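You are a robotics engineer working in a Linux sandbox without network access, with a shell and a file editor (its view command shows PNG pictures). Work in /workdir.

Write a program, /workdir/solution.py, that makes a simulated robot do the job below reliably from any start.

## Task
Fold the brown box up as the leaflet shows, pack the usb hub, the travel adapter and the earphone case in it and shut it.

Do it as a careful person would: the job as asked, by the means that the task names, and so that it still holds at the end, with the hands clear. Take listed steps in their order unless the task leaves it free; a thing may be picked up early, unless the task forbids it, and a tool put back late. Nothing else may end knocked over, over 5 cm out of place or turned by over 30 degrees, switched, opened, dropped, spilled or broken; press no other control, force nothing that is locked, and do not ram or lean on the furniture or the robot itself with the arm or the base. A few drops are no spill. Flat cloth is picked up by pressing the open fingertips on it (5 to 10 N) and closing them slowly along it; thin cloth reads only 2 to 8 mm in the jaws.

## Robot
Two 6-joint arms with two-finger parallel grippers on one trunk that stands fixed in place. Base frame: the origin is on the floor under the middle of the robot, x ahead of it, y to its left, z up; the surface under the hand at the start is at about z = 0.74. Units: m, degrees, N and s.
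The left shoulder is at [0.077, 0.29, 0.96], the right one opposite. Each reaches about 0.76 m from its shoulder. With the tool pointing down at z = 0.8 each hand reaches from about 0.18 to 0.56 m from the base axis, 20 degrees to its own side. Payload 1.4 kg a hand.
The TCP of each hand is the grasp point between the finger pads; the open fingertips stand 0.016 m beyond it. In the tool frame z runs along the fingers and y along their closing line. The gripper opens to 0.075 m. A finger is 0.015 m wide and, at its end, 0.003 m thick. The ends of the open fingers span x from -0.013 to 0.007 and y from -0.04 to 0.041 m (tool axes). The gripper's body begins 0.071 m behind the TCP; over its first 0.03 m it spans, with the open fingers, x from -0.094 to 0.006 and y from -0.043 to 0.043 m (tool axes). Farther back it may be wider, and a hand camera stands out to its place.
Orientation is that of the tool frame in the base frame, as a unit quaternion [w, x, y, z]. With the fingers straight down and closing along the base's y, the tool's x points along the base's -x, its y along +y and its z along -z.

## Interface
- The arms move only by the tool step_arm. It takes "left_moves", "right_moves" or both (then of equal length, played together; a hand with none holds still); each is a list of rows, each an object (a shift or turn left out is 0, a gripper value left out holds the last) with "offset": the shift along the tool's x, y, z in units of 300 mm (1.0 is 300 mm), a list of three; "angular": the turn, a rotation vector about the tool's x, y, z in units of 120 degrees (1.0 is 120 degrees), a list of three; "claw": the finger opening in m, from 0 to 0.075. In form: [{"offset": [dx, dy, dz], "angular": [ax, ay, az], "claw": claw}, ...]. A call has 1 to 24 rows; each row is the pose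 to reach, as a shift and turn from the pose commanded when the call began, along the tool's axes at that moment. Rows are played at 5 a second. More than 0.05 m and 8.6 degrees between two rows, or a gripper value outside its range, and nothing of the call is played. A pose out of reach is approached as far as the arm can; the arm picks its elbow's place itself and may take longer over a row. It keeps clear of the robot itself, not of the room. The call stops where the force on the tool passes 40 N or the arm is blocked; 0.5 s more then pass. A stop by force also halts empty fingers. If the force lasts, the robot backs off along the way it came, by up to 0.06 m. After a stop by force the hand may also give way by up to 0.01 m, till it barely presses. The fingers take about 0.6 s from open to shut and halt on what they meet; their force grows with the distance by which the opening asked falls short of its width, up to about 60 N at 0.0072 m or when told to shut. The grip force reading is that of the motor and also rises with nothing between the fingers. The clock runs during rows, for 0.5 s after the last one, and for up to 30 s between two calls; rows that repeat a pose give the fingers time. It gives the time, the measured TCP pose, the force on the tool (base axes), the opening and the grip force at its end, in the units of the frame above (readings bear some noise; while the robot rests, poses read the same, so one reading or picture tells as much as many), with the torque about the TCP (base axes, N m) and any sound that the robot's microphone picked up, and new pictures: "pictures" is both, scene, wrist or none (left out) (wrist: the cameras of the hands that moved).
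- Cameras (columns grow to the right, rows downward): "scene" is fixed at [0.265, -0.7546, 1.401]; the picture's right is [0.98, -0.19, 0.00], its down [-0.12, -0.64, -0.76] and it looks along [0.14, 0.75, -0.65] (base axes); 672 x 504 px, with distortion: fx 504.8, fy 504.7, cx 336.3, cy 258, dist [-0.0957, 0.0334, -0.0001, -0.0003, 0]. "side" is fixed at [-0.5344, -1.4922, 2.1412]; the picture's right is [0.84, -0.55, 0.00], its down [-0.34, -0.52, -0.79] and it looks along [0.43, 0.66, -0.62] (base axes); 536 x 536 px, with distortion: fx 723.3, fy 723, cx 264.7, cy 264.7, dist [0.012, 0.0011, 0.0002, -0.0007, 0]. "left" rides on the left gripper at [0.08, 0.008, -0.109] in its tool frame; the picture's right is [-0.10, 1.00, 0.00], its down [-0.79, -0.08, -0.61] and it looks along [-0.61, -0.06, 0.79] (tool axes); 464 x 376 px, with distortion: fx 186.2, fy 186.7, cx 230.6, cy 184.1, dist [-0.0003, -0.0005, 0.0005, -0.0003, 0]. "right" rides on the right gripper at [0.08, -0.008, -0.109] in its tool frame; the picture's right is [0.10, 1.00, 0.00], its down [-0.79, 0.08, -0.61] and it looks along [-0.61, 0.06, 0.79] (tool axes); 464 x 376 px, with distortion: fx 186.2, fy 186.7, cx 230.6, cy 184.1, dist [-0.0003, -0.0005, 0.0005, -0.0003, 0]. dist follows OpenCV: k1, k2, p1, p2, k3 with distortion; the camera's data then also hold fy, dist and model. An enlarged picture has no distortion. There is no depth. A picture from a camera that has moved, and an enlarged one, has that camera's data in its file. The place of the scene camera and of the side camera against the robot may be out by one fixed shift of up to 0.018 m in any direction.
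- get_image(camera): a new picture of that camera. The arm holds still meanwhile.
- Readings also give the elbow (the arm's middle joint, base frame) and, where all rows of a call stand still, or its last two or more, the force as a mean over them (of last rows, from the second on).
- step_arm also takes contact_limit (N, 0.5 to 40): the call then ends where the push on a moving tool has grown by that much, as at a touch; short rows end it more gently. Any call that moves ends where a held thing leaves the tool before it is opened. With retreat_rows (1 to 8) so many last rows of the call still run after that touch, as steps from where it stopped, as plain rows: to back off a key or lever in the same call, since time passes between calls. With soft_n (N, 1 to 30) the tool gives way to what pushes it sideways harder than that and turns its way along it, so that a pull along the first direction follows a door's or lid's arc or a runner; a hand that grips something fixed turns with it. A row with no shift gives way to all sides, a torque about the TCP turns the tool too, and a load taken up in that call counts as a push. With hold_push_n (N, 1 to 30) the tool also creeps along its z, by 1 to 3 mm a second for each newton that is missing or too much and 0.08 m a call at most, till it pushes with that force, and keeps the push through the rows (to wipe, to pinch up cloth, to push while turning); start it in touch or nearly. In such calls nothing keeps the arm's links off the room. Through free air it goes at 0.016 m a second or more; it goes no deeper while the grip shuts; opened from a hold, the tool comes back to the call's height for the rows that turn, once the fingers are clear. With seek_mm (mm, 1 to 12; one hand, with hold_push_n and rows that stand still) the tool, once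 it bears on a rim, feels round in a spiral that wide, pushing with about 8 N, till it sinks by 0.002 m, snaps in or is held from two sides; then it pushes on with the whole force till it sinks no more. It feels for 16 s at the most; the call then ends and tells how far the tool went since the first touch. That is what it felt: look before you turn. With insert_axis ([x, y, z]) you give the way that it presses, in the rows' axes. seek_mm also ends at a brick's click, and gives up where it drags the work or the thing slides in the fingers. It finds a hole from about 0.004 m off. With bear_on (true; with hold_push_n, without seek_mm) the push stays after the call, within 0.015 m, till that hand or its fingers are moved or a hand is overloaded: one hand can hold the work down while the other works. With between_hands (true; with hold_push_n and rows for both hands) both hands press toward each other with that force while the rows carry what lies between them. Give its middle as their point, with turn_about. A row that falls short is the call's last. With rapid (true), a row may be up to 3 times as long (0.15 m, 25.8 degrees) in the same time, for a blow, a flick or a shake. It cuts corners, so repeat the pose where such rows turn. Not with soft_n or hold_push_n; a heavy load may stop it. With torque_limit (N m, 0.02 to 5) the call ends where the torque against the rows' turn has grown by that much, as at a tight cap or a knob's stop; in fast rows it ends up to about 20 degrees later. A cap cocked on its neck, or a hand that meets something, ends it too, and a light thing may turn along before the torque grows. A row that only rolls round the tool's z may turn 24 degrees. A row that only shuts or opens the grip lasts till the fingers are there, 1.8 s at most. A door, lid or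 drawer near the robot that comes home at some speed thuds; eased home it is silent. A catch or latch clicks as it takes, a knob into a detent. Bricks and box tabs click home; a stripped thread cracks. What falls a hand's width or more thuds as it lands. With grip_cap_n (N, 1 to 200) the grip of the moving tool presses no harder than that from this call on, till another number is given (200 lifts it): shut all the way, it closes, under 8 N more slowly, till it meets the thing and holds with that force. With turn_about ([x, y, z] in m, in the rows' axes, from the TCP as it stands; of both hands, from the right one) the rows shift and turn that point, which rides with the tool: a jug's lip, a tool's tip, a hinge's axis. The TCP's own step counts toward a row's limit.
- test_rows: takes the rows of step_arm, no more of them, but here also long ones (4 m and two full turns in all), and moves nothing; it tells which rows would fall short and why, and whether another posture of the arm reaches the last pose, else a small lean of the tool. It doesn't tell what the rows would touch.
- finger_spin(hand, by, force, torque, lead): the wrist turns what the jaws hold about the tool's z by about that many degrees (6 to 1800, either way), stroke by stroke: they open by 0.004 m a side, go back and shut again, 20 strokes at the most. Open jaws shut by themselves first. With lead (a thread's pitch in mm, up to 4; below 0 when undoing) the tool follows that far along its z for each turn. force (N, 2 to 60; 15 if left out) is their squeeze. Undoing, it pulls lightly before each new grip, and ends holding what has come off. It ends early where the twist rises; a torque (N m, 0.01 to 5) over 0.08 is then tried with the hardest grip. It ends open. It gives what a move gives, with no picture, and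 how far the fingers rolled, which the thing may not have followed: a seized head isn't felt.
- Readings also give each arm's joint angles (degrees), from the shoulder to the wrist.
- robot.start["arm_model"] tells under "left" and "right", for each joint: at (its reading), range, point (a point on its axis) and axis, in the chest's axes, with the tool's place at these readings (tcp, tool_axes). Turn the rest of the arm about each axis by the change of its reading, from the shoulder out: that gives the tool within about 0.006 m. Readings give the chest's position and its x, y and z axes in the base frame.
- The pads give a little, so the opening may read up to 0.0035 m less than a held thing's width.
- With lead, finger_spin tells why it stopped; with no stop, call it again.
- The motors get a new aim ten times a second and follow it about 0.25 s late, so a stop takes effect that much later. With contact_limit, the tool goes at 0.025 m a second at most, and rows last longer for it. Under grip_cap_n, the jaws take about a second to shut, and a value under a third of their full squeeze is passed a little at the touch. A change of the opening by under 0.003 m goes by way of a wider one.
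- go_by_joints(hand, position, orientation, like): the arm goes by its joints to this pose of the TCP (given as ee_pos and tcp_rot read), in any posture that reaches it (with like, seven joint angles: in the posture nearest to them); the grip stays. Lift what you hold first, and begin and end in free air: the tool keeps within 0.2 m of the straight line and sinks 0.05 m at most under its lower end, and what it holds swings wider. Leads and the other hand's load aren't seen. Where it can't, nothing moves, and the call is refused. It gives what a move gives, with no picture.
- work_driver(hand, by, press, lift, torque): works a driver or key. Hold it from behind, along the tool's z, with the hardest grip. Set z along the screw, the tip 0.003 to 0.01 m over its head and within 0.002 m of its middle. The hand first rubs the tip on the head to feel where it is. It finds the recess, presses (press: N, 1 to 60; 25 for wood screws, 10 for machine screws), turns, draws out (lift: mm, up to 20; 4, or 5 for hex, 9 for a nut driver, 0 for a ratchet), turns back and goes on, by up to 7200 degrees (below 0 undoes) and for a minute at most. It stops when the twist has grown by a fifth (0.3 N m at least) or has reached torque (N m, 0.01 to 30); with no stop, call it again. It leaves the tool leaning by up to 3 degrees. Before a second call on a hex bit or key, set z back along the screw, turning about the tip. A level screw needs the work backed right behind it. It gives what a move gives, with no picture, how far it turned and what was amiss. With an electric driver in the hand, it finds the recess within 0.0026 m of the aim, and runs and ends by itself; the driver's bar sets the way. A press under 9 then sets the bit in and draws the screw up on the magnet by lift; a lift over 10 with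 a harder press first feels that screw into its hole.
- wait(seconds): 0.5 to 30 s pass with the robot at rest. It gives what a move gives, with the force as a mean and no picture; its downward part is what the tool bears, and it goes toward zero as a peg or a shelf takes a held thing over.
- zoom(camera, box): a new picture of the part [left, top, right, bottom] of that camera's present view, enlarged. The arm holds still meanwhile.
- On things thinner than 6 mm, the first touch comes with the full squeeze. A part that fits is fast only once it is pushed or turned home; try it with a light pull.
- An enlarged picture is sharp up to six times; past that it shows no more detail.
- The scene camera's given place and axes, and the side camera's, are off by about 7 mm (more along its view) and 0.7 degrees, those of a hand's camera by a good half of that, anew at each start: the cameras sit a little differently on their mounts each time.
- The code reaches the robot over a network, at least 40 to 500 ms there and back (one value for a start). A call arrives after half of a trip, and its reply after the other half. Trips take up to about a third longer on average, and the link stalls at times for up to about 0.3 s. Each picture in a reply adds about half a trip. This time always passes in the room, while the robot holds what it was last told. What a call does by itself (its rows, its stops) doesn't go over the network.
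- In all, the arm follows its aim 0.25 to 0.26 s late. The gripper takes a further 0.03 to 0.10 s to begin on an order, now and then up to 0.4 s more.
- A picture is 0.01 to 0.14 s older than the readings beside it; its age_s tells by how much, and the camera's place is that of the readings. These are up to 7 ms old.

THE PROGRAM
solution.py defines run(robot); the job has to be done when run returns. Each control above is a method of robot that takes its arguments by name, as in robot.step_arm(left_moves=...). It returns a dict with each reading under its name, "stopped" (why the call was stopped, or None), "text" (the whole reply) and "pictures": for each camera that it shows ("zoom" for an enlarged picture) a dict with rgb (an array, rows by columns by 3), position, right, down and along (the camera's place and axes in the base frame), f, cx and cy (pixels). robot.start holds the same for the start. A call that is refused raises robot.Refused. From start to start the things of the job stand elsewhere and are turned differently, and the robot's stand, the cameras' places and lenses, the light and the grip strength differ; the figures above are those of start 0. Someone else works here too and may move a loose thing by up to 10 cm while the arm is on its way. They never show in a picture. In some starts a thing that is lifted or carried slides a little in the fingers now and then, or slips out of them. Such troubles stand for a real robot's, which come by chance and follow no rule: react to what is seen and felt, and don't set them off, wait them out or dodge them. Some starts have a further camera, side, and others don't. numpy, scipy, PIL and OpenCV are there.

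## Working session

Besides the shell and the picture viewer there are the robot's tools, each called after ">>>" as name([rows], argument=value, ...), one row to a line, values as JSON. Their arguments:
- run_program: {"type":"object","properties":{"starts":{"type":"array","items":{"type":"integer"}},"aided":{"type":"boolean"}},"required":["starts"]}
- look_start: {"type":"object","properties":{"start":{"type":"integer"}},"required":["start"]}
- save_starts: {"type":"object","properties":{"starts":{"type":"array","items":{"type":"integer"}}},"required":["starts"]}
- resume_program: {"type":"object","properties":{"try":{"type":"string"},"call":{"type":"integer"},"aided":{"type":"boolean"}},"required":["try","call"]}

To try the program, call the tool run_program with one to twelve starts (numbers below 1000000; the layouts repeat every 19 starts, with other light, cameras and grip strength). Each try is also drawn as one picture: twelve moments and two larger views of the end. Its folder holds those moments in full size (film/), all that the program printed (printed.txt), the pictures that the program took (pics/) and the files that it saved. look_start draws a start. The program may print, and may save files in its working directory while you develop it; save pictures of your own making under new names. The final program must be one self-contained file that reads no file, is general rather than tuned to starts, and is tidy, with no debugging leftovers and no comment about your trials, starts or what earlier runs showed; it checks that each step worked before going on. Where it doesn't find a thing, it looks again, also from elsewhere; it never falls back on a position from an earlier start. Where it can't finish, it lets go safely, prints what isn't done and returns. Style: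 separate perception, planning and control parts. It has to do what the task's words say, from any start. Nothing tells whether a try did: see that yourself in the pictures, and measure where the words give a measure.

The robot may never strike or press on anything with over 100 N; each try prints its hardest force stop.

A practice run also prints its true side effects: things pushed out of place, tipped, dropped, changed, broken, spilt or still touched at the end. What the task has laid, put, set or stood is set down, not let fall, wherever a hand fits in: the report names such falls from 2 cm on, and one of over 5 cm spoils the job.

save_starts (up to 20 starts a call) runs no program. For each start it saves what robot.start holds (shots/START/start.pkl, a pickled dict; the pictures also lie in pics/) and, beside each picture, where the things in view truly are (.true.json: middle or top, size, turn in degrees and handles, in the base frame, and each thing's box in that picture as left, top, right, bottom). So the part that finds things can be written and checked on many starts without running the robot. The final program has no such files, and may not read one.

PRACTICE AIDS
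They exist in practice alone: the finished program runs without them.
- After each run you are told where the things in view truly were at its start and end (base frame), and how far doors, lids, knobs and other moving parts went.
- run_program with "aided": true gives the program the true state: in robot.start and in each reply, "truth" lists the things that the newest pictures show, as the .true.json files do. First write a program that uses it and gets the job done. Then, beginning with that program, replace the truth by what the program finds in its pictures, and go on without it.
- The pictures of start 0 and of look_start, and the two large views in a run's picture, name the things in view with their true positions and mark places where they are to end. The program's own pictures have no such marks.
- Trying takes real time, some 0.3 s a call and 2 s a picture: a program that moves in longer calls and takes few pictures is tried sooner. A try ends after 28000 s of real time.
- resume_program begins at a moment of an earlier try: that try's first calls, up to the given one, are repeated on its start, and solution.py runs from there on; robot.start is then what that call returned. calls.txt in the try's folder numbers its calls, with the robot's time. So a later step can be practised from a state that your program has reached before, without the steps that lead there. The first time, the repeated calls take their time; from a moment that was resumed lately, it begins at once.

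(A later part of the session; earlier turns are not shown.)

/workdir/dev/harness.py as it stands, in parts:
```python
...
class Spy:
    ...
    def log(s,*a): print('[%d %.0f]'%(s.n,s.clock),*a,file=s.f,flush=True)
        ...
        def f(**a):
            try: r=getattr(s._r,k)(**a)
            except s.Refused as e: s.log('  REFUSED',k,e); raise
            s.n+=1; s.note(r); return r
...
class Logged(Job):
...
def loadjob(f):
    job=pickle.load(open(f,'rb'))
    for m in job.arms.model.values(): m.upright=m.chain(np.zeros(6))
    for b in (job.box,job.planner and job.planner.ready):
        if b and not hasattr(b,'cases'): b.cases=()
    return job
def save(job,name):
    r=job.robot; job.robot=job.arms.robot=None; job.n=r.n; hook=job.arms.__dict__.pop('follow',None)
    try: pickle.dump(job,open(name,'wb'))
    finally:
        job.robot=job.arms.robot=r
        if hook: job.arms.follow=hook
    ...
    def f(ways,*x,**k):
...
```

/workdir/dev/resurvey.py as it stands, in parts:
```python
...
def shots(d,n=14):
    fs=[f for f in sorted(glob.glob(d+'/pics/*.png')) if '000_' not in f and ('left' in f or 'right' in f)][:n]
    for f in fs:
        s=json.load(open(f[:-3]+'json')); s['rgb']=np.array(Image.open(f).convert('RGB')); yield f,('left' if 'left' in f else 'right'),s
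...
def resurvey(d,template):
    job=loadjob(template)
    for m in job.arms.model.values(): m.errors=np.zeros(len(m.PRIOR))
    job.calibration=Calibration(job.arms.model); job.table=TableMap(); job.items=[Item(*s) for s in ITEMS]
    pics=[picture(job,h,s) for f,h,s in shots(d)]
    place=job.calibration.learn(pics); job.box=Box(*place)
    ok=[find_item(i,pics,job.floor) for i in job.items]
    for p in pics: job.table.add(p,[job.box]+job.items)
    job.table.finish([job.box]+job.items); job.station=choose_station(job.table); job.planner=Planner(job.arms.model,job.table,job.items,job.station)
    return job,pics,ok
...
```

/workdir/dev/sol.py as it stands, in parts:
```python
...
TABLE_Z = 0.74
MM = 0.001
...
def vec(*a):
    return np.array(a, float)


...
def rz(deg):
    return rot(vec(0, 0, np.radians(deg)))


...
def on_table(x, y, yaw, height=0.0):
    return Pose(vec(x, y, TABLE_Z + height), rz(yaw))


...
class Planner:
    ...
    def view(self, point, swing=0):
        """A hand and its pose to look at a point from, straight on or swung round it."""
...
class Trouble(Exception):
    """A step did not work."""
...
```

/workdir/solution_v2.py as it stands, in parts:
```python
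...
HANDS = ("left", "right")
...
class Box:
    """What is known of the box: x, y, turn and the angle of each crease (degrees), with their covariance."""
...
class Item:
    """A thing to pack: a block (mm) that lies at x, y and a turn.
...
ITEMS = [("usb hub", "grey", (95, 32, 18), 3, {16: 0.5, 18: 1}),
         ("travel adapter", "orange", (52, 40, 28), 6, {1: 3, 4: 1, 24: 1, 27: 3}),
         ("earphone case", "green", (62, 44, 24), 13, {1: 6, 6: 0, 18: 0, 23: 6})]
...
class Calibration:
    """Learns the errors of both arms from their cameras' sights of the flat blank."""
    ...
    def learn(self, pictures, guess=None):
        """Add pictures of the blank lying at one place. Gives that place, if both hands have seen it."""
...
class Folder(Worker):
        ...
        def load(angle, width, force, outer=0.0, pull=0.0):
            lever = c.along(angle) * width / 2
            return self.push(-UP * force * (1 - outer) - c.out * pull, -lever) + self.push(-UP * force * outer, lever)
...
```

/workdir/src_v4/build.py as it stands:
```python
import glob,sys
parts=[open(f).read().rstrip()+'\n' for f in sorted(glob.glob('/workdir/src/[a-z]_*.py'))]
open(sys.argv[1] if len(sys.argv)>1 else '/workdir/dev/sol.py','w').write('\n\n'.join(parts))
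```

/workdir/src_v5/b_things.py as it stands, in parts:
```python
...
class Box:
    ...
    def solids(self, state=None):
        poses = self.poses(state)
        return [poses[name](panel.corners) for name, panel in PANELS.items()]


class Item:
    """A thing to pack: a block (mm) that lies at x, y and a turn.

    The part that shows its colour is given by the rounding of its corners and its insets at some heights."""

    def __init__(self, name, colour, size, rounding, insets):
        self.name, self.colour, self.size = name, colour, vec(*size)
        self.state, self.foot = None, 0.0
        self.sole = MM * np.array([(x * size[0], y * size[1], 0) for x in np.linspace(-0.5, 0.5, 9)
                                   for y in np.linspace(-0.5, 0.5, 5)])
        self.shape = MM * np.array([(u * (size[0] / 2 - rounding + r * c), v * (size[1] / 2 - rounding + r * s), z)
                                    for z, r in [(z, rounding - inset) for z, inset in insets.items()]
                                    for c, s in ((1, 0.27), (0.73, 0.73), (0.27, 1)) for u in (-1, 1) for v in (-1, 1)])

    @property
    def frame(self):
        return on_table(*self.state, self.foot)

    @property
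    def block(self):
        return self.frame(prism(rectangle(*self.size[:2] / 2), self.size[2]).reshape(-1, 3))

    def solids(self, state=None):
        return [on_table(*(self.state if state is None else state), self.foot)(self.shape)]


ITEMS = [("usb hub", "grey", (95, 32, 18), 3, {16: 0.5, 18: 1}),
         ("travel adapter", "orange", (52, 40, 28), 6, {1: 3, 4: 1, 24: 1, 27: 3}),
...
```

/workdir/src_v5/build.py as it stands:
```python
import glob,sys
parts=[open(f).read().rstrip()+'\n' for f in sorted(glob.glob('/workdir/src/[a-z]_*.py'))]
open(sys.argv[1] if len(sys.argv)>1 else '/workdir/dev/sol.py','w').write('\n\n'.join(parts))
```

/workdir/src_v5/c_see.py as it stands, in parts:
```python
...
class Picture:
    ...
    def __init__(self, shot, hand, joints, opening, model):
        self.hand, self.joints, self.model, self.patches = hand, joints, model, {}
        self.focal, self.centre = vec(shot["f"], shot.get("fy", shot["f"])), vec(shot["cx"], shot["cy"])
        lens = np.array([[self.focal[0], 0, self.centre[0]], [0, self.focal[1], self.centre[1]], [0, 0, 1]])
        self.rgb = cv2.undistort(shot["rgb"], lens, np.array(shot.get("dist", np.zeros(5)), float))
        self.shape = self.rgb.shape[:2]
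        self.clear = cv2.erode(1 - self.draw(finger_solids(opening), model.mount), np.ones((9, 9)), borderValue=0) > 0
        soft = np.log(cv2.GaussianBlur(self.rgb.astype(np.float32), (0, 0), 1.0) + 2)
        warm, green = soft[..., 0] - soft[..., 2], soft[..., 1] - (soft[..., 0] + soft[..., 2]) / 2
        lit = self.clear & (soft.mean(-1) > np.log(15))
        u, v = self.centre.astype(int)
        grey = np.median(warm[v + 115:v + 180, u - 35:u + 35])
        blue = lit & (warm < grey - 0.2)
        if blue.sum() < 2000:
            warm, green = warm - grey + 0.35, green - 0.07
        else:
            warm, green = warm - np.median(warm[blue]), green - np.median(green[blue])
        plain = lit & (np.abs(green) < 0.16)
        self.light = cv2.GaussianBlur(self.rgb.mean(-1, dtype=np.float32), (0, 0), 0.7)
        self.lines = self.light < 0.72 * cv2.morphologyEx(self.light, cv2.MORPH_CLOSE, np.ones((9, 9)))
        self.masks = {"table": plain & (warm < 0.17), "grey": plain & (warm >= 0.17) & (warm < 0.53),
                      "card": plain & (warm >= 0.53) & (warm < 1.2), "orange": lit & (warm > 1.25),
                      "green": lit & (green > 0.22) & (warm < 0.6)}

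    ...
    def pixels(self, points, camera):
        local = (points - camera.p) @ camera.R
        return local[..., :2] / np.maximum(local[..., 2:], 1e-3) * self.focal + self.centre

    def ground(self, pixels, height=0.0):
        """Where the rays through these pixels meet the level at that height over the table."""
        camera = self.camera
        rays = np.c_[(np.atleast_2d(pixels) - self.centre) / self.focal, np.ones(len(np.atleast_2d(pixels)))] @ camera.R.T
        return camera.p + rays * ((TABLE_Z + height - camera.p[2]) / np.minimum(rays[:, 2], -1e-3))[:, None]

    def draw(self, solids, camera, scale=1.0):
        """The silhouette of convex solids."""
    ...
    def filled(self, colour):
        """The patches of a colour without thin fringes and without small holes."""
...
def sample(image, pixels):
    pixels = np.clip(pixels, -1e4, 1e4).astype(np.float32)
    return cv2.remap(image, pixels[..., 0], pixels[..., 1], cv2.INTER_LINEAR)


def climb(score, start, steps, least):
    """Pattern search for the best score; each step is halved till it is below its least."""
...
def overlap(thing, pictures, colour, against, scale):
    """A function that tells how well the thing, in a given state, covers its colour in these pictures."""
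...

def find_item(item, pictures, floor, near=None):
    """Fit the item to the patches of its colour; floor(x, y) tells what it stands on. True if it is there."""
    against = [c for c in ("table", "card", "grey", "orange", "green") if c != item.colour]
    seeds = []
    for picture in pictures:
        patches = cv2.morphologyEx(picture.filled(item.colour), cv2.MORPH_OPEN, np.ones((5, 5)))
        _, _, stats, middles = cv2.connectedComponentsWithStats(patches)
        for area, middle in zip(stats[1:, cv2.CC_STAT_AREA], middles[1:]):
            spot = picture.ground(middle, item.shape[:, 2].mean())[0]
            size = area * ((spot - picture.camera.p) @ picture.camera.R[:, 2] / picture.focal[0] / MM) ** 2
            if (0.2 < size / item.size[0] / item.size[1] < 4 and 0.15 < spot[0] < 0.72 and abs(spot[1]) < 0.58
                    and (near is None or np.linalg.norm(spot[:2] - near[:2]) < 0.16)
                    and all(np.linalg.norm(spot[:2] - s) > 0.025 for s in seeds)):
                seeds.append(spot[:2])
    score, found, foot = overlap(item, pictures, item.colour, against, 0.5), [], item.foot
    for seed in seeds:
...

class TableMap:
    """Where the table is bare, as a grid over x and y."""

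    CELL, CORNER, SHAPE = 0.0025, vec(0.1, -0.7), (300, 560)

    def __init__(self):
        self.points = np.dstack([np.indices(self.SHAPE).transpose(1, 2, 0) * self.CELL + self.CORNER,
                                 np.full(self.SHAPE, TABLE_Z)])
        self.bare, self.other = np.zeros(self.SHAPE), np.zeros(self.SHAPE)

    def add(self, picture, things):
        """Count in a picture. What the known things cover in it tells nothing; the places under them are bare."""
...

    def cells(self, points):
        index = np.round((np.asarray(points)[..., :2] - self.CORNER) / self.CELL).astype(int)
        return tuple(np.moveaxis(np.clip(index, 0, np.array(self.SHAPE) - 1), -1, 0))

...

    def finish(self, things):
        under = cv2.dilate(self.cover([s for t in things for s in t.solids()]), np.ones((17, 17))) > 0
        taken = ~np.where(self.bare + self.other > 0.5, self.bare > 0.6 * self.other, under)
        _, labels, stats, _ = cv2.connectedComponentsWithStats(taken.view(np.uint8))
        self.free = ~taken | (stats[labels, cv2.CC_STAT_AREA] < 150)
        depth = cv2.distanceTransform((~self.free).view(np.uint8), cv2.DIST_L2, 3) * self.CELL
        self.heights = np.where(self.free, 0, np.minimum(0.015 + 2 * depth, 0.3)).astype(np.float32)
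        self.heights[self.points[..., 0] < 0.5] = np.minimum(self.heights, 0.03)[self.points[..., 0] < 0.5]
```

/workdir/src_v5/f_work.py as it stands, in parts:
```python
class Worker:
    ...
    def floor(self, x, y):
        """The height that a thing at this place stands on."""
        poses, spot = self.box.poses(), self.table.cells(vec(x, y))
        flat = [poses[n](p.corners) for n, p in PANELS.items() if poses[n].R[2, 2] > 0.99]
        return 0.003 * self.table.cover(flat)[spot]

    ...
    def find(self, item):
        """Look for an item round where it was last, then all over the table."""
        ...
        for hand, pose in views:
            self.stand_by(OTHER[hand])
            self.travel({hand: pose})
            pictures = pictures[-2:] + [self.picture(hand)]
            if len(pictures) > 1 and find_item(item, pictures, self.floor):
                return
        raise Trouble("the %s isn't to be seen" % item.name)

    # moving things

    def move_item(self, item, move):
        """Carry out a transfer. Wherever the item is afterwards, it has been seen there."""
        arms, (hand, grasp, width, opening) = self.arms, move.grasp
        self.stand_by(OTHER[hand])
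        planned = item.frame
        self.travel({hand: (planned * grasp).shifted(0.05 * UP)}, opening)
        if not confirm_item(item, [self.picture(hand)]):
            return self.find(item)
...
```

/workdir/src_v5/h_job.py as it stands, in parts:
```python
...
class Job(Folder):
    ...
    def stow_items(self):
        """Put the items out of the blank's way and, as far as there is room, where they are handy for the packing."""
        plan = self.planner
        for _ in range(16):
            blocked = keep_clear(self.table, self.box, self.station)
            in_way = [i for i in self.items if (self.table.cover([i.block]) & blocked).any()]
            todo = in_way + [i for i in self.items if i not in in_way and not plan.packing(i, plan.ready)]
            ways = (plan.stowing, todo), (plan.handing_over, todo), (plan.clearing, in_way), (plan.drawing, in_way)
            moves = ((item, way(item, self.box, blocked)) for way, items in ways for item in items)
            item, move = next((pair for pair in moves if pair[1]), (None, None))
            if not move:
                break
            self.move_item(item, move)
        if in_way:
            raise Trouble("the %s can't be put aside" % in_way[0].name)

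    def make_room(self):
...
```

View /workdir/dev/hubtop.png

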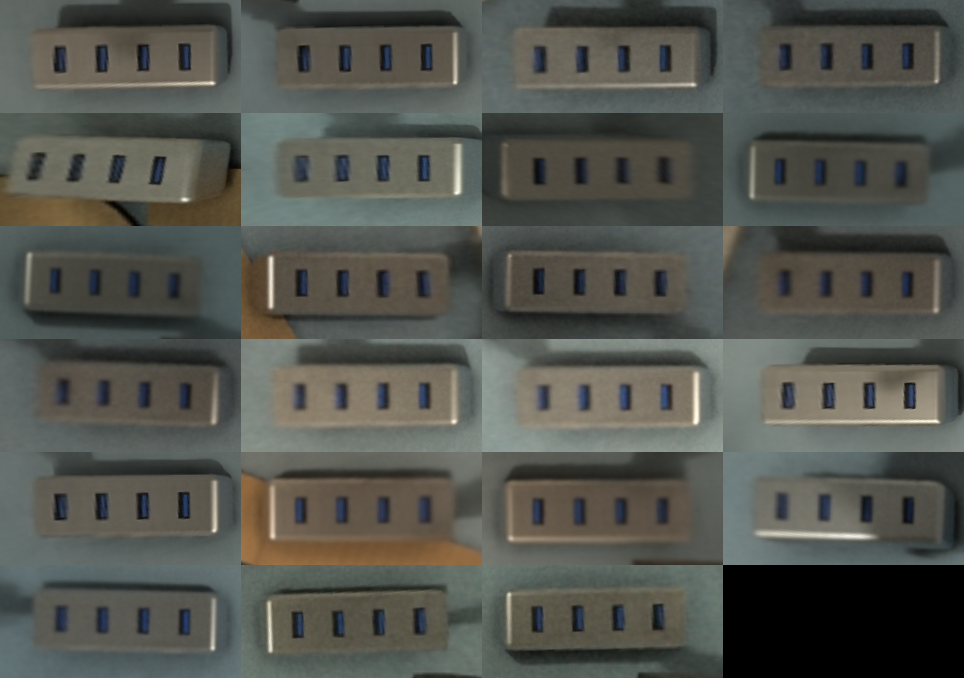

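```bash
cd /workdir; cat dev/ed.py; cat > /tmp/edit1.py <<'E'
import re
def sub(f,a,b):
    s=open('/workdir/src/'+f).read(); assert s.count(a)==1,(f,a,s.count(a)); open('/workdir/src/'+f,'w').write(s.replace(a,b))
sub('b_things.py','''    The part that shows its colour is given by the rounding of its corners and its insets at some heights."""

    def __init__(self, name, colour, size, rounding, insets):
        self.name, self.colour, self.size = name, colour, vec(*size)
''','''    The part that shows its colour is given by the rounding of its corners and its insets at some heights.
    A row of dark blue ports may run along its top."""

    def __init__(self, name, colour, size, rounding, insets, ports=()):
        self.name, self.colour, self.size, self.ports = name, colour, vec(*size), vec(*ports) * MM
''')
sub('b_things.py','''3, {16: 0.5, 18: 1}),''','''3, {16: 0.5, 18: 1}, (-31, -10.3, 10.3, 31)),''')
sub('c_see.py','''        self.lines = self.light <''','''        self.warm = warm
        self.lines = self.light <''')
s=open('/workdir/src/c_see.py').read()
i,j=s.index('def find_item('),s.index('class TableMap:')
s=s[:i]+'''def port_contrast(item, states, pictures):
    """How clearly, up to 1, the item's ports show as dark blue spots in each of these states."""
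    x, y, turn = np.atleast_2d(states).T[..., None]
    along = (item.ports + np.diff(item.ports).mean() * vec(0, -0.5, 0.5)[:, None]).ravel()
    points = np.dstack(np.broadcast_arrays(x + along * np.cos(np.radians(turn)), y + along * np.sin(np.radians(turn)),
                                           TABLE_Z + item.foot + item.size[2] * MM))
    total, weights = 0, 5
    for picture in pictures:
        camera = picture.camera
        at = picture.pixels(points, camera)
        weight = sample(picture.clear.view(np.uint8), at).all(1) / ((points[:, 0] - camera.p) ** 2).sum(1)
        warm, light = (sample(image, at).reshape(len(x), 3, -1) for image in (picture.warm, np.log(picture.light + 2)))
        dips = np.minimum(*(level[:, 1:].min(1) - level[:, 0] for level in (warm, light)))
        total, weights = total + weight * np.clip(dips / 0.2, -1, 1).mean(1), weights + weight
    return total / weights


def item_match(item, pictures, scale):
    """A function that tells how well the item, in a given state, accounts for these pictures."""
    against = [c for c in ("table", "card", "grey", "orange", "green") if c != item.colour]
    cover = overlap(item, pictures, item.colour, against, scale)
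    if not len(item.ports):
        return cover
    return lambda state: cover(state) * (1 + max(0.0, port_contrast(item, state, pictures)[0]))


def patch_places(pictures, masks, height, least, most, apart):
    """Where the patches of these masks lie, at that height, whose area is within these bounds."""
    places = []
    for picture, mask in zip(pictures, masks):
        _, _, stats, middles = cv2.connectedComponentsWithStats(mask)
        camera, spots = picture.camera, picture.ground(middles[1:], height)
        areas = stats[1:, cv2.CC_STAT_AREA] * ((spots - camera.p) @ camera.R[:, 2] / picture.focal[0] / MM) ** 2
        for area, spot in zip(areas, spots[:, :2]):
            if (least < area < most and 0.15 < spot[0] < 0.72 and abs(spot[1]) < 0.58
                    and all(np.linalg.norm(spot - other) > apart for other in places)):
                places.append(spot)
    return places


def port_rows(item, pictures):
    """The few states of the item in which its ports best fall on blue spots within its colour."""
    spots = [p.filled(item.colour) & p.masks["table"] for p in pictures] if len(item.ports) else []
    states = [np.r_[spot, turn] - rz(turn) @ vec(port, 0, 0)
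              for spot in patch_places(pictures, spots, item.size[2] * MM, 10, 200, 0.005)[:300]
              for turn in range(0, 180, 8) for port in item.ports]
    return [states[i] for i in np.argsort(-port_contrast(item, states, pictures))[:3]] if states else []


def find_item(item, pictures, floor):
    """Fit the item to the patches of its colour; floor(x, y) tells what it stands on. True if it is there."""
    patches = [cv2.morphologyEx(p.filled(item.colour), cv2.MORPH_OPEN, np.ones((5, 5))) for p in pictures]
    area, score, found, foot = item.size[0] * item.size[1], item_match(item, pictures, 0.5), [], item.foot
    seeds = [[np.r_[spot, turn] for turn in range(0, 180, 30)]
             for spot in patch_places(pictures, patches, item.shape[:, 2].mean(), 0.2 * area, 4 * area, 0.025)]
    for states in seeds + [[state] for state in port_rows(item, pictures)]:
        item.foot = floor(*states[0][:2])
        state = climb(score, max(states, key=score), (0.008, 0.008, 12), (0.003, 0.003, 4))[0]
        found.append((likeness(item, state, pictures), state))
    if not found or max(f[0] for f in found) < 0.45:
        item.foot = foot
        return False
    state = max(found, key=lambda f: f[0])[1]
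    item.foot = floor(*state[:2])
    score = item_match(item, pictures, 1)
    item.state = max((climb(score, state + (0, 0, turn), (0.002, 0.002, 10), (0.0004, 0.0004, 1))
                      for turn in ((0,) if len(item.ports) else (0, 60, 120))), key=lambda fit: fit[1])[0]
    return True


def confirm_item(item, pictures):
    """Refit the item close to where it was. False if it isn't seen there."""
    state = climb(item_match(item, pictures, 1), item.state, (0.003, 0.003, 4), (0.0004, 0.0004, 1))[0]
    if likeness(item, state, pictures) < 0.5:
        return False
    item.state = state
    return True


def likeness(item, state, pictures):
    """The share of the item's colour within its silhouette, less that round about it; its ports count too.

    Paper beside a grey item is the brighter of the two."""
    inside, around = np.zeros((2, 2))
    for picture in pictures:
        body, mine = picture.draw(item.solids(state), picture.camera), picture.filled(item.colour) > 0
        width = 2 * int(np.sqrt(body.sum()) / 6) + 7
        ring = cv2.dilate(body, np.ones((width, width))) > cv2.dilate(body, np.ones((5, 5)))
        alike = mine & (picture.light < 1.25 * np.median(picture.light[body > 0])) if body.any() else mine
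        for total, part, has in ((inside, body > 0, mine), (around, ring, alike)):
            total += (part & picture.clear & has).sum(), (part & picture.clear).sum()
    ports = np.clip(port_contrast(item, state, pictures)[0] - 0.35, -0.35, 0.25) if len(item.ports) else 0
    return inside[0] / (inside[1] + 30) - around[0] / (around[1] + 1) + ports


'''+s[j:]
i=s.index('        self.bare, self.other = np.zeros(self.SHAPE)'); j=s.index('    def cells(self, points):')
s=s[:i]+'''        self.views, self.known = [], []

'''+s[j:]
i=s.index('    def finish(self, things):'); j=s.index('        _, labels, stats, _ = cv2.connectedComponentsWithStats(taken')
s=s[:i]+'''    def chart(self, things, pictures=()):
        """Draw the map from all pictures so far. What known things cover in them tells nothing; under them it is bare."""
        self.views += [(picture, picture.camera) for picture in pictures]
        self.known += [solid for thing in things for solid in thing.solids()]
        bare, other = np.zeros((2, *self.SHAPE))
        for picture, camera in self.views:
            covered = cv2.dilate(picture.draw(self.known, camera), np.ones((9, 9))) > 0
            table = picture.masks["table"] & ~(cv2.dilate(picture.lines.view(np.uint8), np.ones((3, 3))) > 0)
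            at, rays = picture.pixels(self.points, camera), self.points - camera.p
            weight = (rays @ camera.R[:, 2] > 0.03) * np.abs(rays[..., 2]) / np.linalg.norm(rays, axis=-1) ** 3
            bare += weight * sample((table & ~covered).astype(np.float32), at)
            other += weight * sample((picture.clear & ~table & ~covered).astype(np.float32), at)
        under = cv2.dilate(self.cover(self.known), np.ones((17, 17))) > 0
        taken = ~np.where(bare + other > 0.5, bare > 0.6 * other, under)
'''+s[j:]
open('/workdir/src/c_see.py','w').write(s)
sub('f_work.py','''        for picture in pictures:
            self.table.add(picture, [self.box] + self.items)
        self.table.finish([self.box] + self.items)
''','''        self.table.chart([self.box] + self.items, pictures)
''')
sub('f_work.py','''    # moving things
''','''    def review(self, items):
        """Look anew at items that there seems no way to take, and see that they don't count as obstacles themselves."""
        for item in items:
            self.find(item)
        self.table.chart(items)

    # moving things
''')
sub('h_job.py','''        if in_way:
            raise''','''        if in_way:
            self.review(in_way)
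            raise''')
sub('h_job.py','''            if not move:
                raise Trouble("there is no''','''            if not move:
                self.review(todo)
                raise Trouble("there is no''')
E
python /tmp/edit1.py && python src/build.py && grep -n "near" src/f_work.py | head
sed -i 's/    for p in pics: job.table.add(p,\[job.box\]+job.items)//; s/job.table.finish(\[job.box\]+job.items)/job.table.chart([job.box]+job.items,pics)/' dev/resurvey.py; time python dev/resurvey.py; ls -d runs/10[1-5]_* runs/09[78]_* | wc -l; ls runs/102_start38 runs/102_start38/pics | head -20
```

```text
def sub(f,a,b,n=1):
    f='/workdir/src/'+f if '/' not in f else f
    s=open(f).read(); assert s.count(a)>=1,(f,a); open(f,'w').write(s.replace(a,b,n))
10:            camera = Pose(shot["position"], nearest_rotation(np.c_[shot["right"], shot["down"], shot["along"]]))
[398.7  43.4  17.1] [True, True, True] [array([596.9, 197. ,  92.8]), array([575.9, 103.6, 100. ]), array([587. , -63.7,  14.2])] [388.  55.   0.]
[ 0.6  0.2 92.8] 0.834237749936485
[ 0.6  0.2 93. ] 0.7944966422212052
73
runs/102_start38:
calls.txt
film
film.png
pics
printed.txt
solution.py

runs/102_start38/pics:
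000_left.json
000_left.png
000_right.json
000_right.png
000_scene.json
000_scene.png
000_side.json
000_side.png
004_left.json
004_left.png
005_right.json
real	0m7.268s
user	0m6.984s
sys	0m0.206s
```

```bash
cd /workdir; cat > dev/t_hub.py <<'E'
import os; os.environ['OMP_NUM_THREADS']=os.environ['OPENBLAS_NUM_THREADS']='1'
import sys; sys.path[:0]=['/workdir/dev','/workdir']
from resurvey import *
import solution_v2 as old
from multiprocessing import Pool
cv2.setNumThreads(1)
def truth(n):
    T={}
    for f in glob.glob('/workdir/shots/%d/pics/*.true.json'%(n%19)):
        j=json.load(open(f)); j=j if isinstance(j,list) else [v for v in j.values() if isinstance(v,list)][0]
        for t in j: T[t['name']]=t
    return T
def err(s,t): return np.linalg.norm(s[:2]-t[:2])*1000,abs((s[2]-t[2]+90)%180-90)
def one(d):
    c='/tmp/cal_%s.pkl'%d.split('/')[-1]; job=loadjob('/workdir/runs/105_start67/at_25.pkl')
    pics=[picture(job,h,s) for f,h,s in shots(d)]
    if os.path.exists(c): E,place=pickle.load(open(c,'rb'))
    else:
        for m in job.arms.model.values(): m.errors=np.zeros(len(m.PRIOR))
        place=Calibration(job.arms.model).learn(pics); E={h:m.errors for h,m in job.arms.model.items()}; pickle.dump((E,place),open(c,'wb'))
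    if place is None: return d+' no blank'
    for h in HANDS: job.arms.model[h].errors=E[h]
    job.box=Box(*place); t=truth(int(d.split('start')[1]))['usb hub']; t=vec(*t['centre'][:2],t['yaw'])
    hub=Item(*ITEMS[0]); t0=time.process_time(); ok=find_item(hub,pics,job.floor); cpu=time.process_time()-t0
    if not ok: return d+' NOT FOUND'
    ref,foot=hub.state.copy(),hub.foot
    o='%s err %4.1f %4.1f like %.2f port %.2f cpu %.1f'%(d.split('/')[-1],*err(ref,t),likeness(hub,ref,pics),port_contrast(hub,ref,pics)[0],cpu)
    near=sorted([p for p in pics if (p.draw(hub.solids(),p.camera)&p.clear).sum()>.8*p.draw(hub.solids(),p.camera).sum()>0 and p.draw(hub.solids(),p.camera).sum()>200],key=lambda p:-p.draw(hub.solids(),p.camera).sum())
    blind=[p for p in pics if not (p.draw(hub.solids(),p.camera)&p.clear).any()]
    for name,M in (('old',old),('new',sol)):
        o+=' | '+name
        for sub in (near[:2],near[1:3],near[2:4],blind[:3],blind[-3:]):
            it=M.Item(*M.ITEMS[0])
            o+=' -' if not sub or not M.find_item(it,sub,job.floor) else ' %.0f/%.0f'%err(it.state,ref)+'!'*int(err(it.state,ref)[0]>8 or err(it.state,ref)[1]>10)
        o+=' c'
        for p,dv in zip(near[:2],((.005,.004,5),(-.004,.005,-5))):
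            it=M.Item(*M.ITEMS[0]); it.state,it.foot=ref+dv,foot
            o+=' %.0f/%.0f'%err(it.state,ref)+'!'*int(err(it.state,ref)[0]>5) if M.confirm_item(it,[p]) else ' no'
    return o
if __name__=='__main__':
    for r in Pool(2).imap(one,sorted(sum((glob.glob('/workdir/runs/%s*'%a) for a in sys.argv[1:]),[]))): print(r,flush=True)
E
head -c 400 shots/0/pics/*scene.true.json; echo; time timeout 560 python dev/t_hub.py 104 102
```

```text
{"time_s": 0.0, "things": [{"name": "brown box", "centre": [0.357, -0.037, 0.741], "size": [0.163, 0.173, 0.003], "yaw": 174.0, "tilt": 0, "foot_top_z": [0.74, 0.743], "box": [265, 237, 355, 300]}, {"name": "usb hub", "centre": [0.577, 0.141, 0.749], "size": [0.095, 0.032, 0.018], "yaw": -31.0, "tilt": 0, "foot_top_z": [0.74, 0.758], "box": [370, 191, 413, 212]}, {"name": "brown box inside", "top"
102_start38 err  5.8  0.5 like 0.94 port 0.53 cpu 2.2 | old 1/1 3/1 4/2 - - c 3/1 3/0 | new 1/12! 2/0 2/2 - - c 3/1 no
102_start39 err 15.3  2.0 like 0.98 port 0.72 cpu 1.8 | old 2/0 2/1 1/0 - - c 1/1 3/1 | new 2/0 1/1 1/0 - - c 1/1 2/1
102_start40 err  9.3  1.5 like 0.90 port 0.67 cpu 2.8 | old 2/0 6/8 5/10 - - c 2/1 1/1 | new 1/0 4/8 2/3 - - c 2/1 1/1
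102_start41 err 12.2  1.2 like 1.04 port 0.77 cpu 2.7 | old 1/1 1/0 1/0 - - c 1/1 1/1 | new 1/1 1/0 1/1 - - c 1/1 1/1
102_start42 err 17.0  1.0 like 0.91 port 0.48 cpu 1.5 | old 1/4 1/2 0/2 - - c 5/1 2/1 | new 1/4 0/0 1/1 - - c no 2/1
102_start43 err  7.1  0.0 like 0.94 port 0.80 cpu 2.3 | old 1/2 2/0 2/2 - - c 2/3 3/3 | new 2/0 2/0 1/0 - - c 2/3 no
102_start44 err  5.3  1.0 like 1.05 port 0.78 cpu 1.8 | old 1/0 2/2 1/3 - - c 2/0 2/1 | new 1/0 2/2 1/4 - - c 2/0 2/1
102_start46 err  6.4  2.0 like 0.95 port 0.67 cpu 1.9 | old 1/2 1/2 4/2 - - c 2/1 2/1 | new 2/1 2/3 - - - c 2/3 1/1
102_start47 err  2.5  0.5 like 0.99 port 0.83 cpu 1.3 | old 2/0 1/0 - - - c 4/0 2/2 | new 2/2 1/0 1/1 - - c 4/0 1/2
102_start48 err  7.7  1.5 like 0.85 port 0.68 cpu 2.4 | old - 1/2 1/2 - - c 1/0 1/5 | new 0/1 2/2 2/0 - - c 1/1 1/0
102_start50 err  6.5  2.0 like 1.00 port 0.75 cpu 1.4 | old 1/1 1/1 1/2 - - c 3/2 2/3 | new 2/3 1/2 1/4 - - c 3/2 no
102_start51 err 13.5  0.2 like 0.90 port 0.74 cpu 2.5 | old 5/1 1/1 2/2 - - c 6/1! 2/1 | new 4/2 2/1 1/2 - - c 6/1! 1/4
104_start59 err  8.2  4.0 like 0.86 port 0.63 cpu 2.4 | old 3/5 3/6 4/10 - - c 2/5 3/2 | new 1/4 1/6 1/4 - - c 1/3 3/2
104_start62 err  5.8  2.5 like 0.85 port 0.71 cpu 2.5 | old 1/2 3/4 3/4 - - c no 3/1 | new 1/2 3/2 3/4 - - c 2/2 no
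104_start64 err  9.1  0.0 like 0.89 port 0.71 cpu 1.6 | old 1/1 4/1 4/6 - - c no 3/1 | new 1/2 1/2 3/2 - - c no 2/1
104_start65 err  5.6  2.0 like 0.95 port 0.72 cpu 2.1 | old 1/2 3/2 3/1 - - c 1/5 2/3 | new 1/0 1/0 0/1 - - c 1/4 2/3
104_start66 err  3.1  0.5 like 1.01 port 0.77 cpu 2.0 | old 2/1 0/0 - - - c 3/0 2/1 | new 0/2 1/0 1/0 - - c 3/0 2/1
104_start67 err  8.1  2.2 like 0.83 port 0.67 cpu 2.9 | old - 1/4 2/1 418/3! - c 2/1 1/3 | new 1/0 2/1 2/3 418/3! - c 1/0 2/0
104_start68 err 15.8  2.2 like 1.00 port 0.66 cpu 2.4 | old 3/3 3/0 2/0 - - c 2/4 3/1 | new 1/2 3/0 1/0 - - c 2/4 3/1
104_start71 err  9.7  3.5 like 0.83 port 0.38 cpu 2.2 | old 1/2 0/2 3/1 - - c 3/1 3/1 | new 1/0 2/0 3/1 - - c 4/0 3/1
104_start72 err  7.7  1.0 like 0.80 port 0.66 cpu 2.5 | old 2/6 2/1 - - - c 2/1 2/1 | new 1/1 1/2 - - - c 2/1 2/3
104_start73 err 11.4  0.5 like 1.03 port 0.84 cpu 1.7 | old 1/1 1/2 1/0 - - c 2/1 1/3 | new 0/2 1/2 2/0 - - c 1/1 1/3
104_start74 err  9.2  0.0 like 1.02 port 0.71 cpu 2.9 | old 1/1 1/0 1/2 - - c 2/1 1/1 | new 1/2 0/1 1/2 - - c 2/1 1/1
104_start75 err  8.2  0.5 like 0.91 port 0.70 cpu 1.8 | old 2/0 2/0 2/4 - - c 2/0 2/0 | new 1/2 3/0 1/3 - - c 1/1 2/0/workdir/dev/t_hub.py:28: RuntimeWarning: overflow encountered in scalar negative
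  near=sorted([p for p in pics if (p.draw(hub.solids(),p.camera)&p.clear).sum()>.8*p.draw(hub.solids(),p.camera).sum()>0 and p.draw(hub.solids(),p.camera).sum()>200],key=lambda p:-p.draw(hub.solids(),p.camera).sum())
/workdir/dev/t_hub.py:28: RuntimeWarning: overflow encountered in scalar negative
  near=sorted([p for p in pics if (p.draw(hub.solids(),p.camera)&p.clear).sum()>.8*p.draw(hub.solids(),p.camera).sum()>0 and p.draw(hub.solids(),p.camera).sum()>200],key=lambda p:-p.draw(hub.solids(),p.camera).sum())

real	1m8.545s
user	2m10.958s
sys	0m0.572s
```

```bash
cd /workdir; cat > /tmp/edit2.py <<'E'
s=open('/workdir/src/c_see.py').read()
i,j=s.index('def item_match('),s.index('def patch_places(')
s=s[:i]+'''def fit_item(item, pictures, starts, steps, least, scale=1.0, keep=3):
    """The item's best state near the best of these ones: by its silhouette, and then by its ports too."""
    against = [c for c in ("table", "card", "grey", "orange", "green") if c != item.colour]
    cover = overlap(item, pictures, item.colour, against, scale)

    def with_ports(state):
        return cover(state) * (1 + max(0.0, port_contrast(item, state, pictures)[0]))
    starts = sorted(starts, key=cover)[-keep:]
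    fits = [climb(cover, start, steps, least) for start in starts]
    if len(item.ports):
        fits = [climb(with_ports, start, steps, least) for start in starts + [fit[0] for fit in fits]]
    return max(fits, key=lambda fit: fit[1])[0]


'''+s[j:]
i,j=s.index('def find_item('),s.index('def likeness(')
s=s[:i]+'''def find_item(item, pictures, floor):
    """Fit the item to the patches of its colour; floor(x, y) tells what it stands on. True if it is there."""
    patches = [cv2.morphologyEx(p.filled(item.colour), cv2.MORPH_OPEN, np.ones((5, 5))) for p in pictures]
    area, found, foot = item.size[0] * item.size[1], [], item.foot
    seeds = [[np.r_[spot, turn] for turn in range(0, 180, 30)]
             for spot in patch_places(pictures, patches, item.shape[:, 2].mean(), 0.2 * area, 4 * area, 0.025)]
    for starts in seeds + [[state] for state in port_rows(item, pictures)]:
        item.foot = floor(*starts[0][:2])
        state = fit_item(item, pictures, starts, (0.008, 0.008, 12), (0.002, 0.002, 3), 0.5, 1)
        found.append((likeness(item, state, pictures), state))
    if not found or max(f[0] for f in found) < 0.45:
        item.foot = foot
        return False
    state = max(found, key=lambda f: f[0])[1]
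    item.foot = floor(*state[:2])
    starts = [state + (0, 0, turn) for turn in ((0,) if len(item.ports) else (0, 60, 120))]
    item.state = fit_item(item, pictures, starts, (0.002, 0.002, 10), (0.0004, 0.0004, 1))
    return True


def confirm_item(item, pictures):
    """Refit the item close to where it was. False if it isn't seen there."""
    state = fit_item(item, pictures, [item.state], (0.003, 0.003, 4), (0.0004, 0.0004, 1))
    if likeness(item, state, pictures) < 0.5:
        return False
    item.state = state
    return True


'''+s[j:]
open('/workdir/src/c_see.py','w').write(s)
E
python /tmp/edit2.py && python src/build.py; sed -i 's/key=lambda p:-p.draw(hub.solids(),p.camera).sum())/key=lambda p:-int(p.draw(hub.solids(),p.camera).sum()))/' dev/t_hub.py
cat > /tmp/fp.py <<'E'
import sys; sys.path.insert(0,'/workdir/dev')
from resurvey import *
job,pics,ok=resurvey('/workdir/runs/104_start67','/workdir/runs/105_start67/at_25.pkl'); hub=job.items[0]
blind=[p for p in pics if not (p.draw(hub.solids(),p.camera)&p.clear).any()][:3]
it=Item(*ITEMS[0]); print(find_item(it,blind,job.floor),it.state)
if it.state is not None:
    print(likeness(it,it.state,blind),port_contrast(it,it.state,blind)); T=[]
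    for p in blind:
        a=p.rgb.copy(); c=cv2.findContours(p.draw(it.solids(),p.camera),cv2.RETR_LIST,cv2.CHAIN_APPROX_NONE)[0]; cv2.drawContours(a,c,-1,(255,0,0),1); T.append(a)
    Image.fromarray(np.hstack(T)).save('/workdir/dev/fp.png')
E
python /tmp/fp.py; time timeout 500 python dev/t_hub.py 104 102 103 101
```

```text
True [ 0.2  0.3 90. ]
0.5308914911277116 [0.]
101_start19 err  8.9  0.2 like 1.04 port 0.68 cpu 2.4 | old 0/0 3/2 3/1 - - c 4/1 2/2 | new 19/3! 3/0 2/2 - - c 4/1 no
101_start20 err 11.5  1.0 like 1.02 port 0.76 cpu 5.4 | old 1/0 1/1 1/1 - - c 1/1 1/0 | new 1/1 1/1 0/0 - - c 1/1 1/3
101_start21 err 10.2  1.0 like 0.86 port 0.61 cpu 3.3 | old 1/2 2/3 3/3 - - c 3/3 1/1 | new 1/3 2/3 1/3 - - c 3/2 2/3
101_start25 err  6.7  0.0 like 1.04 port 0.77 cpu 3.0 | old 1/1 1/1 1/1 - - c 1/3 1/1 | new 0/1 1/0 1/2 - - c 1/3 1/1
101_start26 err  8.3  3.0 like 0.85 port 0.66 cpu 2.5 | old 1/4 1/3 - - - c no 1/3 | new 1/5 1/3 - - - c no 1/3
101_start27 err  5.1  0.0 like 0.97 port 0.70 cpu 3.3 | old 1/0 3/0 3/0 - - c 2/1 2/1 | new 2/2 2/2 2/1 - - c 1/0 2/1
101_start30 err 17.6  2.0 like 1.01 port 0.69 cpu 3.8 | old 7/2 1/0 1/0 - - c 3/2 2/1 | new 2/1 0/0 1/0 - - c 3/2 no
101_start33 err 11.7  2.8 like 0.93 port 0.45 cpu 3.4 | old 1/2 2/3 3/1 - - c 3/1 3/1 | new 1/2 1/0 3/1 - - c 3/1 3/1
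101_start34 err  5.4  3.5 like 0.77 port 0.68 cpu 3.5 | old 3/4 1/4 482/68! - - c 1/1 1/0 | new 1/4 1/5 - - - c 1/1 1/0
101_start35 err 10.6  1.2 like 1.03 port 0.69 cpu 3.7 | old 1/2 2/2 1/2 - - c 1/1 2/2 | new 2/3 2/1 2/1 - - c 4/1 1/2
101_start36 err 10.7  0.2 like 1.01 port 0.74 cpu 4.6 | old 1/0 2/1 2/0 584/71! 584/71! c 1/1 3/1 | new 1/0 2/1 1/1 582/71! 582/71! c no 2/1
101_start37 err  9.5  1.0 like 0.89 port 0.78 cpu 3.4 | old 2/2 1/0 1/0 - - c 2/5 3/3 | new 1/3 1/1 1/3 - - c 2/3 3/3
102_start38 err  6.1  0.8 like 0.94 port 0.53 cpu 3.7 | old 1/1 3/0 4/2 - - c 3/1 3/3 | new 1/11! 2/1 2/0 - - c 3/1 no
102_start39 err 15.3  2.0 like 0.98 port 0.72 cpu 3.2 | old 2/0 1/1 1/0 - - c 1/1 1/3 | new 1/2 2/3 1/0 - - c 1/2 1/3
102_start40 err  9.2  2.8 like 0.90 port 0.67 cpu 4.4 | old 2/1 6/10 4/11! - - c 2/1 1/2 | new 0/0 1/0 2/2 - - c 2/1 2/2
102_start41 err 11.9  2.0 like 1.04 port 0.77 cpu 4.2 | old 0/0 2/0 2/0 - - c 1/0 1/1 | new 0/0 1/0 1/1 - - c 1/0 2/1
102_start42 err 17.0  1.0 like 0.93 port 0.49 cpu 2.4 | old 1/2 0/0 1/4 - - c 1/3 3/1 | new 1/2 0/1 1/4 - - c no 3/1
102_start43 err  7.5  3.0 like 0.94 port 0.79 cpu 3.8 | old 0/2 2/2 1/5 - - c 4/1 2/3 | new 0/1 1/4 1/4 - - c 4/1 no
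102_start44 err  5.3  0.0 like 1.05 port 0.78 cpu 2.9 | old 1/2 1/1 2/2 - - c 1/0 1/1 | new 1/1 1/1 2/1 - - c 1/0 1/1
102_start46 err  6.4  2.0 like 0.95 port 0.67 cpu 3.4 | old 1/2 1/2 4/2 - - c 2/1 2/1 | new 1/0 1/3 3/2 - - c 2/3 1/1
102_start47 err  2.4  0.0 like 0.99 port 0.83 cpu 2.7 | old 3/0 1/0 - - - c 4/1 4/3 | new 3/0 1/0 3/0 - - c 4/1 3/1
102_start48 err  7.7  2.8 like 0.86 port 0.68 cpu 4.0 | old - 1/0 1/0 - - c 1/1 1/3 | new 1/1 1/2 2/2 - - c 1/1 1/3
102_start50 err  5.5  3.8 like 1.01 port 0.75 cpu 2.6 | old 0/1 1/1 1/0 - - c 4/0 2/4 | new 1/1 1/1 2/1 - - c 3/0 no
102_start51 err 13.9  0.0 like 0.90 port 0.75 cpu 4.4 | old 5/1 1/1 2/1 - - c 6/1! 3/0 | new 3/2 1/0 1/2 - - c 6/1! 1/2
103_start45 err  8.1  1.0 like 0.86 port 0.71 cpu 2.6 | old 2/1 2/0 1/7 - - c no 1/1 | new 3/1 1/1 1/5 - - c no 2/3
103_start49 err 17.2  0.2 like 1.03 port 0.72 cpu 4.7 | old 2/1 2/2 1/0 - - c 2/1 3/1 | new 0/1 3/3 0/1 - - c 1/1 3/1
103_start52 err 12.0  4.0 like 1.01 port 0.53 cpu 3.4 | old 1/1 1/2 3/2 - - c 3/1 2/0 | new 1/0 2/0 4/8 - - c 3/1 2/2
103_start53 err  7.1  0.5 like 0.71 port 0.46 cpu 3.5 | old 1/0 0/2 - - - c 2/4 2/3 | new 2/0 1/2 - - - c 2/4 2/1
103_start54 err 10.0  0.5 like 1.03 port 0.75 cpu 3.3 | old 1/1 1/0 2/1 - - c 3/1 1/2 | new 1/2 0/0 2/2 - - c 3/1 1/0
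103_start55 err 11.4  0.2 like 1.01 port 0.68 cpu 4.9 | old 0/0 0/0 2/0 571/72! 571/72! c 1/1 1/1 | new 1/0 0/0 1/1 - - c no 1/1
103_start56 err 10.1  0.2 like 0.91 port 0.72 cpu 3.6 | old 2/2 1/1 1/0 - - c 2/1 4/1 | new 1/2 2/1 0/0 - - c 2/1 3/0
103_start57 err  6.6  0.2 like 1.02 port 0.58 cpu 3.8 | old 1/1 2/0 3/1 404/59! 404/59! c 4/1 3/4 | new 2/3 1/0 1/1 404/59! 404/59! c 3/5 3/4
103_start58 err 14.2  0.8 like 1.02 port 0.78 cpu 4.2 | old 1/1 1/1 2/1 - - c 1/0 1/1 | new 2/2 1/1 1/0 - - c 2/3 1/1
103_start60 err 14.0  2.0 like 1.04 port 0.76 cpu 4.1 | old 1/0 0/0 1/0 - - c 2/0 1/1 | new 0/0 0/0 1/0 - - c 1/0 1/1
103_start61 err 16.8  1.5 like 1.00 port 0.58 cpu 5.8 | old 2/0 0/0 0/2 - - c 1/3 2/3 | new 2/2 1/1 1/4 - - c 1/3 2/3
103_start63 err  5.8  1.5 like 1.06 port 0.75 cpu 3.1 | old 2/0 3/2 2/0 - - c 2/2 2/1 | new 1/2 2/0 1/1 - - c 2/2 2/1
104_start59 err  8.2  4.0 like 0.86 port 0.63 cpu 4.0 | old 3/5 3/6 4/10 - - c 2/5 3/2 | new 1/3 2/6 3/5 - - c 1/3 3/2
104_start62 err  6.4  1.5 like 0.85 port 0.71 cpu 5.0 | old 1/2 3/4 2/4 - - c no 3/5 | new 2/0 3/2 2/4 - - c 3/1 no
104_start64 err  9.0  1.5 like 0.88 port 0.81 cpu 3.3 | old 1/3 2/2 2/4 - - c no 3/1 | new 2/0 2/2 1/2 - - c 3/1 3/1
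104_start65 err  5.0  1.0 like 0.95 port 0.72 cpu 4.2 | old 1/1 2/1 4/0 - - c 3/1 2/3 | new 0/0 1/0 1/0 - - c 2/1 2/3
104_start66 err  2.8  0.0 like 1.01 port 0.77 cpu 3.6 | old 2/2 1/0 - - - c 3/0 3/1 | new 2/0 2/0 1/1 - - c 3/0 3/1
104_start67 err  8.1  2.8 like 0.83 port 0.68 cpu 5.4 | old - 2/5 2/0 418/2! - c 2/1 1/3 | new 1/0 2/1 1/4 418/2! - c 1/0 2/2
104_start68 err 15.8  2.0 like 1.00 port 0.66 cpu 4.3 | old 3/2 3/0 2/0 - - c 2/3 3/0 | new 2/3 3/1 1/0 - - c 2/4 3/0
104_start71 err  9.8  2.8 like 0.83 port 0.38 cpu 3.9 | old 0/3 0/3 3/0 - - c 5/1 4/1 | new 2/2 2/1 3/0 - - c 4/0 4/1
104_start72 err  7.0  3.0 like 0.81 port 0.64 cpu 4.2 | old 2/8 2/3 - - - c 2/1 2/0 | new 0/0 0/1 - - - c 1/0 1/1
104_start73 err 11.4  0.5 like 1.03 port 0.84 cpu 3.2 | old 1/1 1/2 1/0 - - c 2/1 1/3 | new 1/0 0/0 1/0 - - c 1/1 1/3
104_start74 err  9.8  1.2 like 1.02 port 0.71 cpu 4.9 | old 2/0 1/1 1/1 - - c 3/1 1/1 | new 2/0 2/1 0/1 - - c 2/1 1/1
104_start75 err  8.2  0.2 like 0.90 port 0.71 cpu 3.5 | old 2/0 2/0 2/4 - - c 3/0 2/0 | new 1/1 2/1 1/3 - - c 2/0 2/0
real	2m49.068s
user	5m31.208s
sys	0m0.700s
```

```bash
cd /workdir; cat > /tmp/no.py <<'E'
import sys; sys.path.insert(0,'/workdir/dev')
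from t_hub import *
T=[]
def crop(p,it,ref,txt):
    a=p.rgb.copy(); uv=p.pixels(on_table(*ref).p[None],p.camera)[0]
    a=cv2.resize(a,None,fx=3,fy=3,interpolation=cv2.INTER_CUBIC)
    c=cv2.findContours(p.draw(it.solids(),p.camera,3),cv2.RETR_LIST,cv2.CHAIN_APPROX_NONE)[0]; cv2.drawContours(a,c,-1,(255,0,0),1)
    a=cv2.getRectSubPix(a,(300,220),tuple(float(x) for x in uv*3)); cv2.putText(a,txt,(2,14),0,.45,(255,255,0),1); T.append(a)
for n,k in (('101_start19',1),('101_start26',0),('101_start30',1),('101_start36',0),('102_start38',1),('102_start42',0),('102_start43',1),('102_start50',1),('103_start45',0),('103_start55',0),('104_start62',1),('104_start67',9),('101_start36',9),('103_start57',9)):
    d='/workdir/runs/'+n; job=loadjob('/workdir/runs/105_start67/at_25.pkl'); pics=[picture(job,h,s) for f,h,s in shots(d)]
    E,place=pickle.load(open('/tmp/cal_%s.pkl'%n,'rb'))
    for h in HANDS: job.arms.model[h].errors=E[h]
    job.box=Box(*place); hub=Item(*ITEMS[0]); find_item(hub,pics,job.floor); ref=hub.state.copy()
    near=sorted([p for p in pics if (p.draw(hub.solids(),p.camera)&p.clear).sum()>.8*p.draw(hub.solids(),p.camera).sum()>0 and p.draw(hub.solids(),p.camera).sum()>200],key=lambda p:-int(p.draw(hub.solids(),p.camera).sum()))
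    if k==9:
        blind=[p for p in pics if not (p.draw(hub.solids(),p.camera)&p.clear).any()][:3]; find_item(hub,blind,job.floor)
        p=max(blind,key=lambda p:(p.draw(hub.solids(),p.camera)&p.clear).sum()); crop(p,hub,hub.state,'FP l%.2f p%.2f'%(likeness(hub,hub.state,blind),port_contrast(hub,hub.state,blind)[0])); continue
    p=near[k]; dv=((.005,.004,5),(-.004,.005,-5))[k]
    hub.state=fit_item(hub,[p],[ref+dv],(.003,.003,4),(.0004,.0004,1))
    G=[ref+np.r_[x,y,t] for x in np.arange(-.008,.0081,.001) for y in np.arange(-.008,.0081,.001) for t in (-4,0,4)]
    crop(p,hub,ref,'%s l%.2f p%.2f ref %.2f best %.2f'%(n[-2:],likeness(hub,hub.state,[p]),port_contrast(hub,hub.state,[p])[0],port_contrast(hub,ref,[p])[0],port_contrast(hub,G,[p]).max()))
T+=[T[0]*0]*(15-len(T)); Image.fromarray(np.vstack([np.hstack(T[i:i+5]) for i in (0,5,10)])).save('/workdir/dev/no.png')
E
python /tmp/no.py
```

```text
(no output)
```

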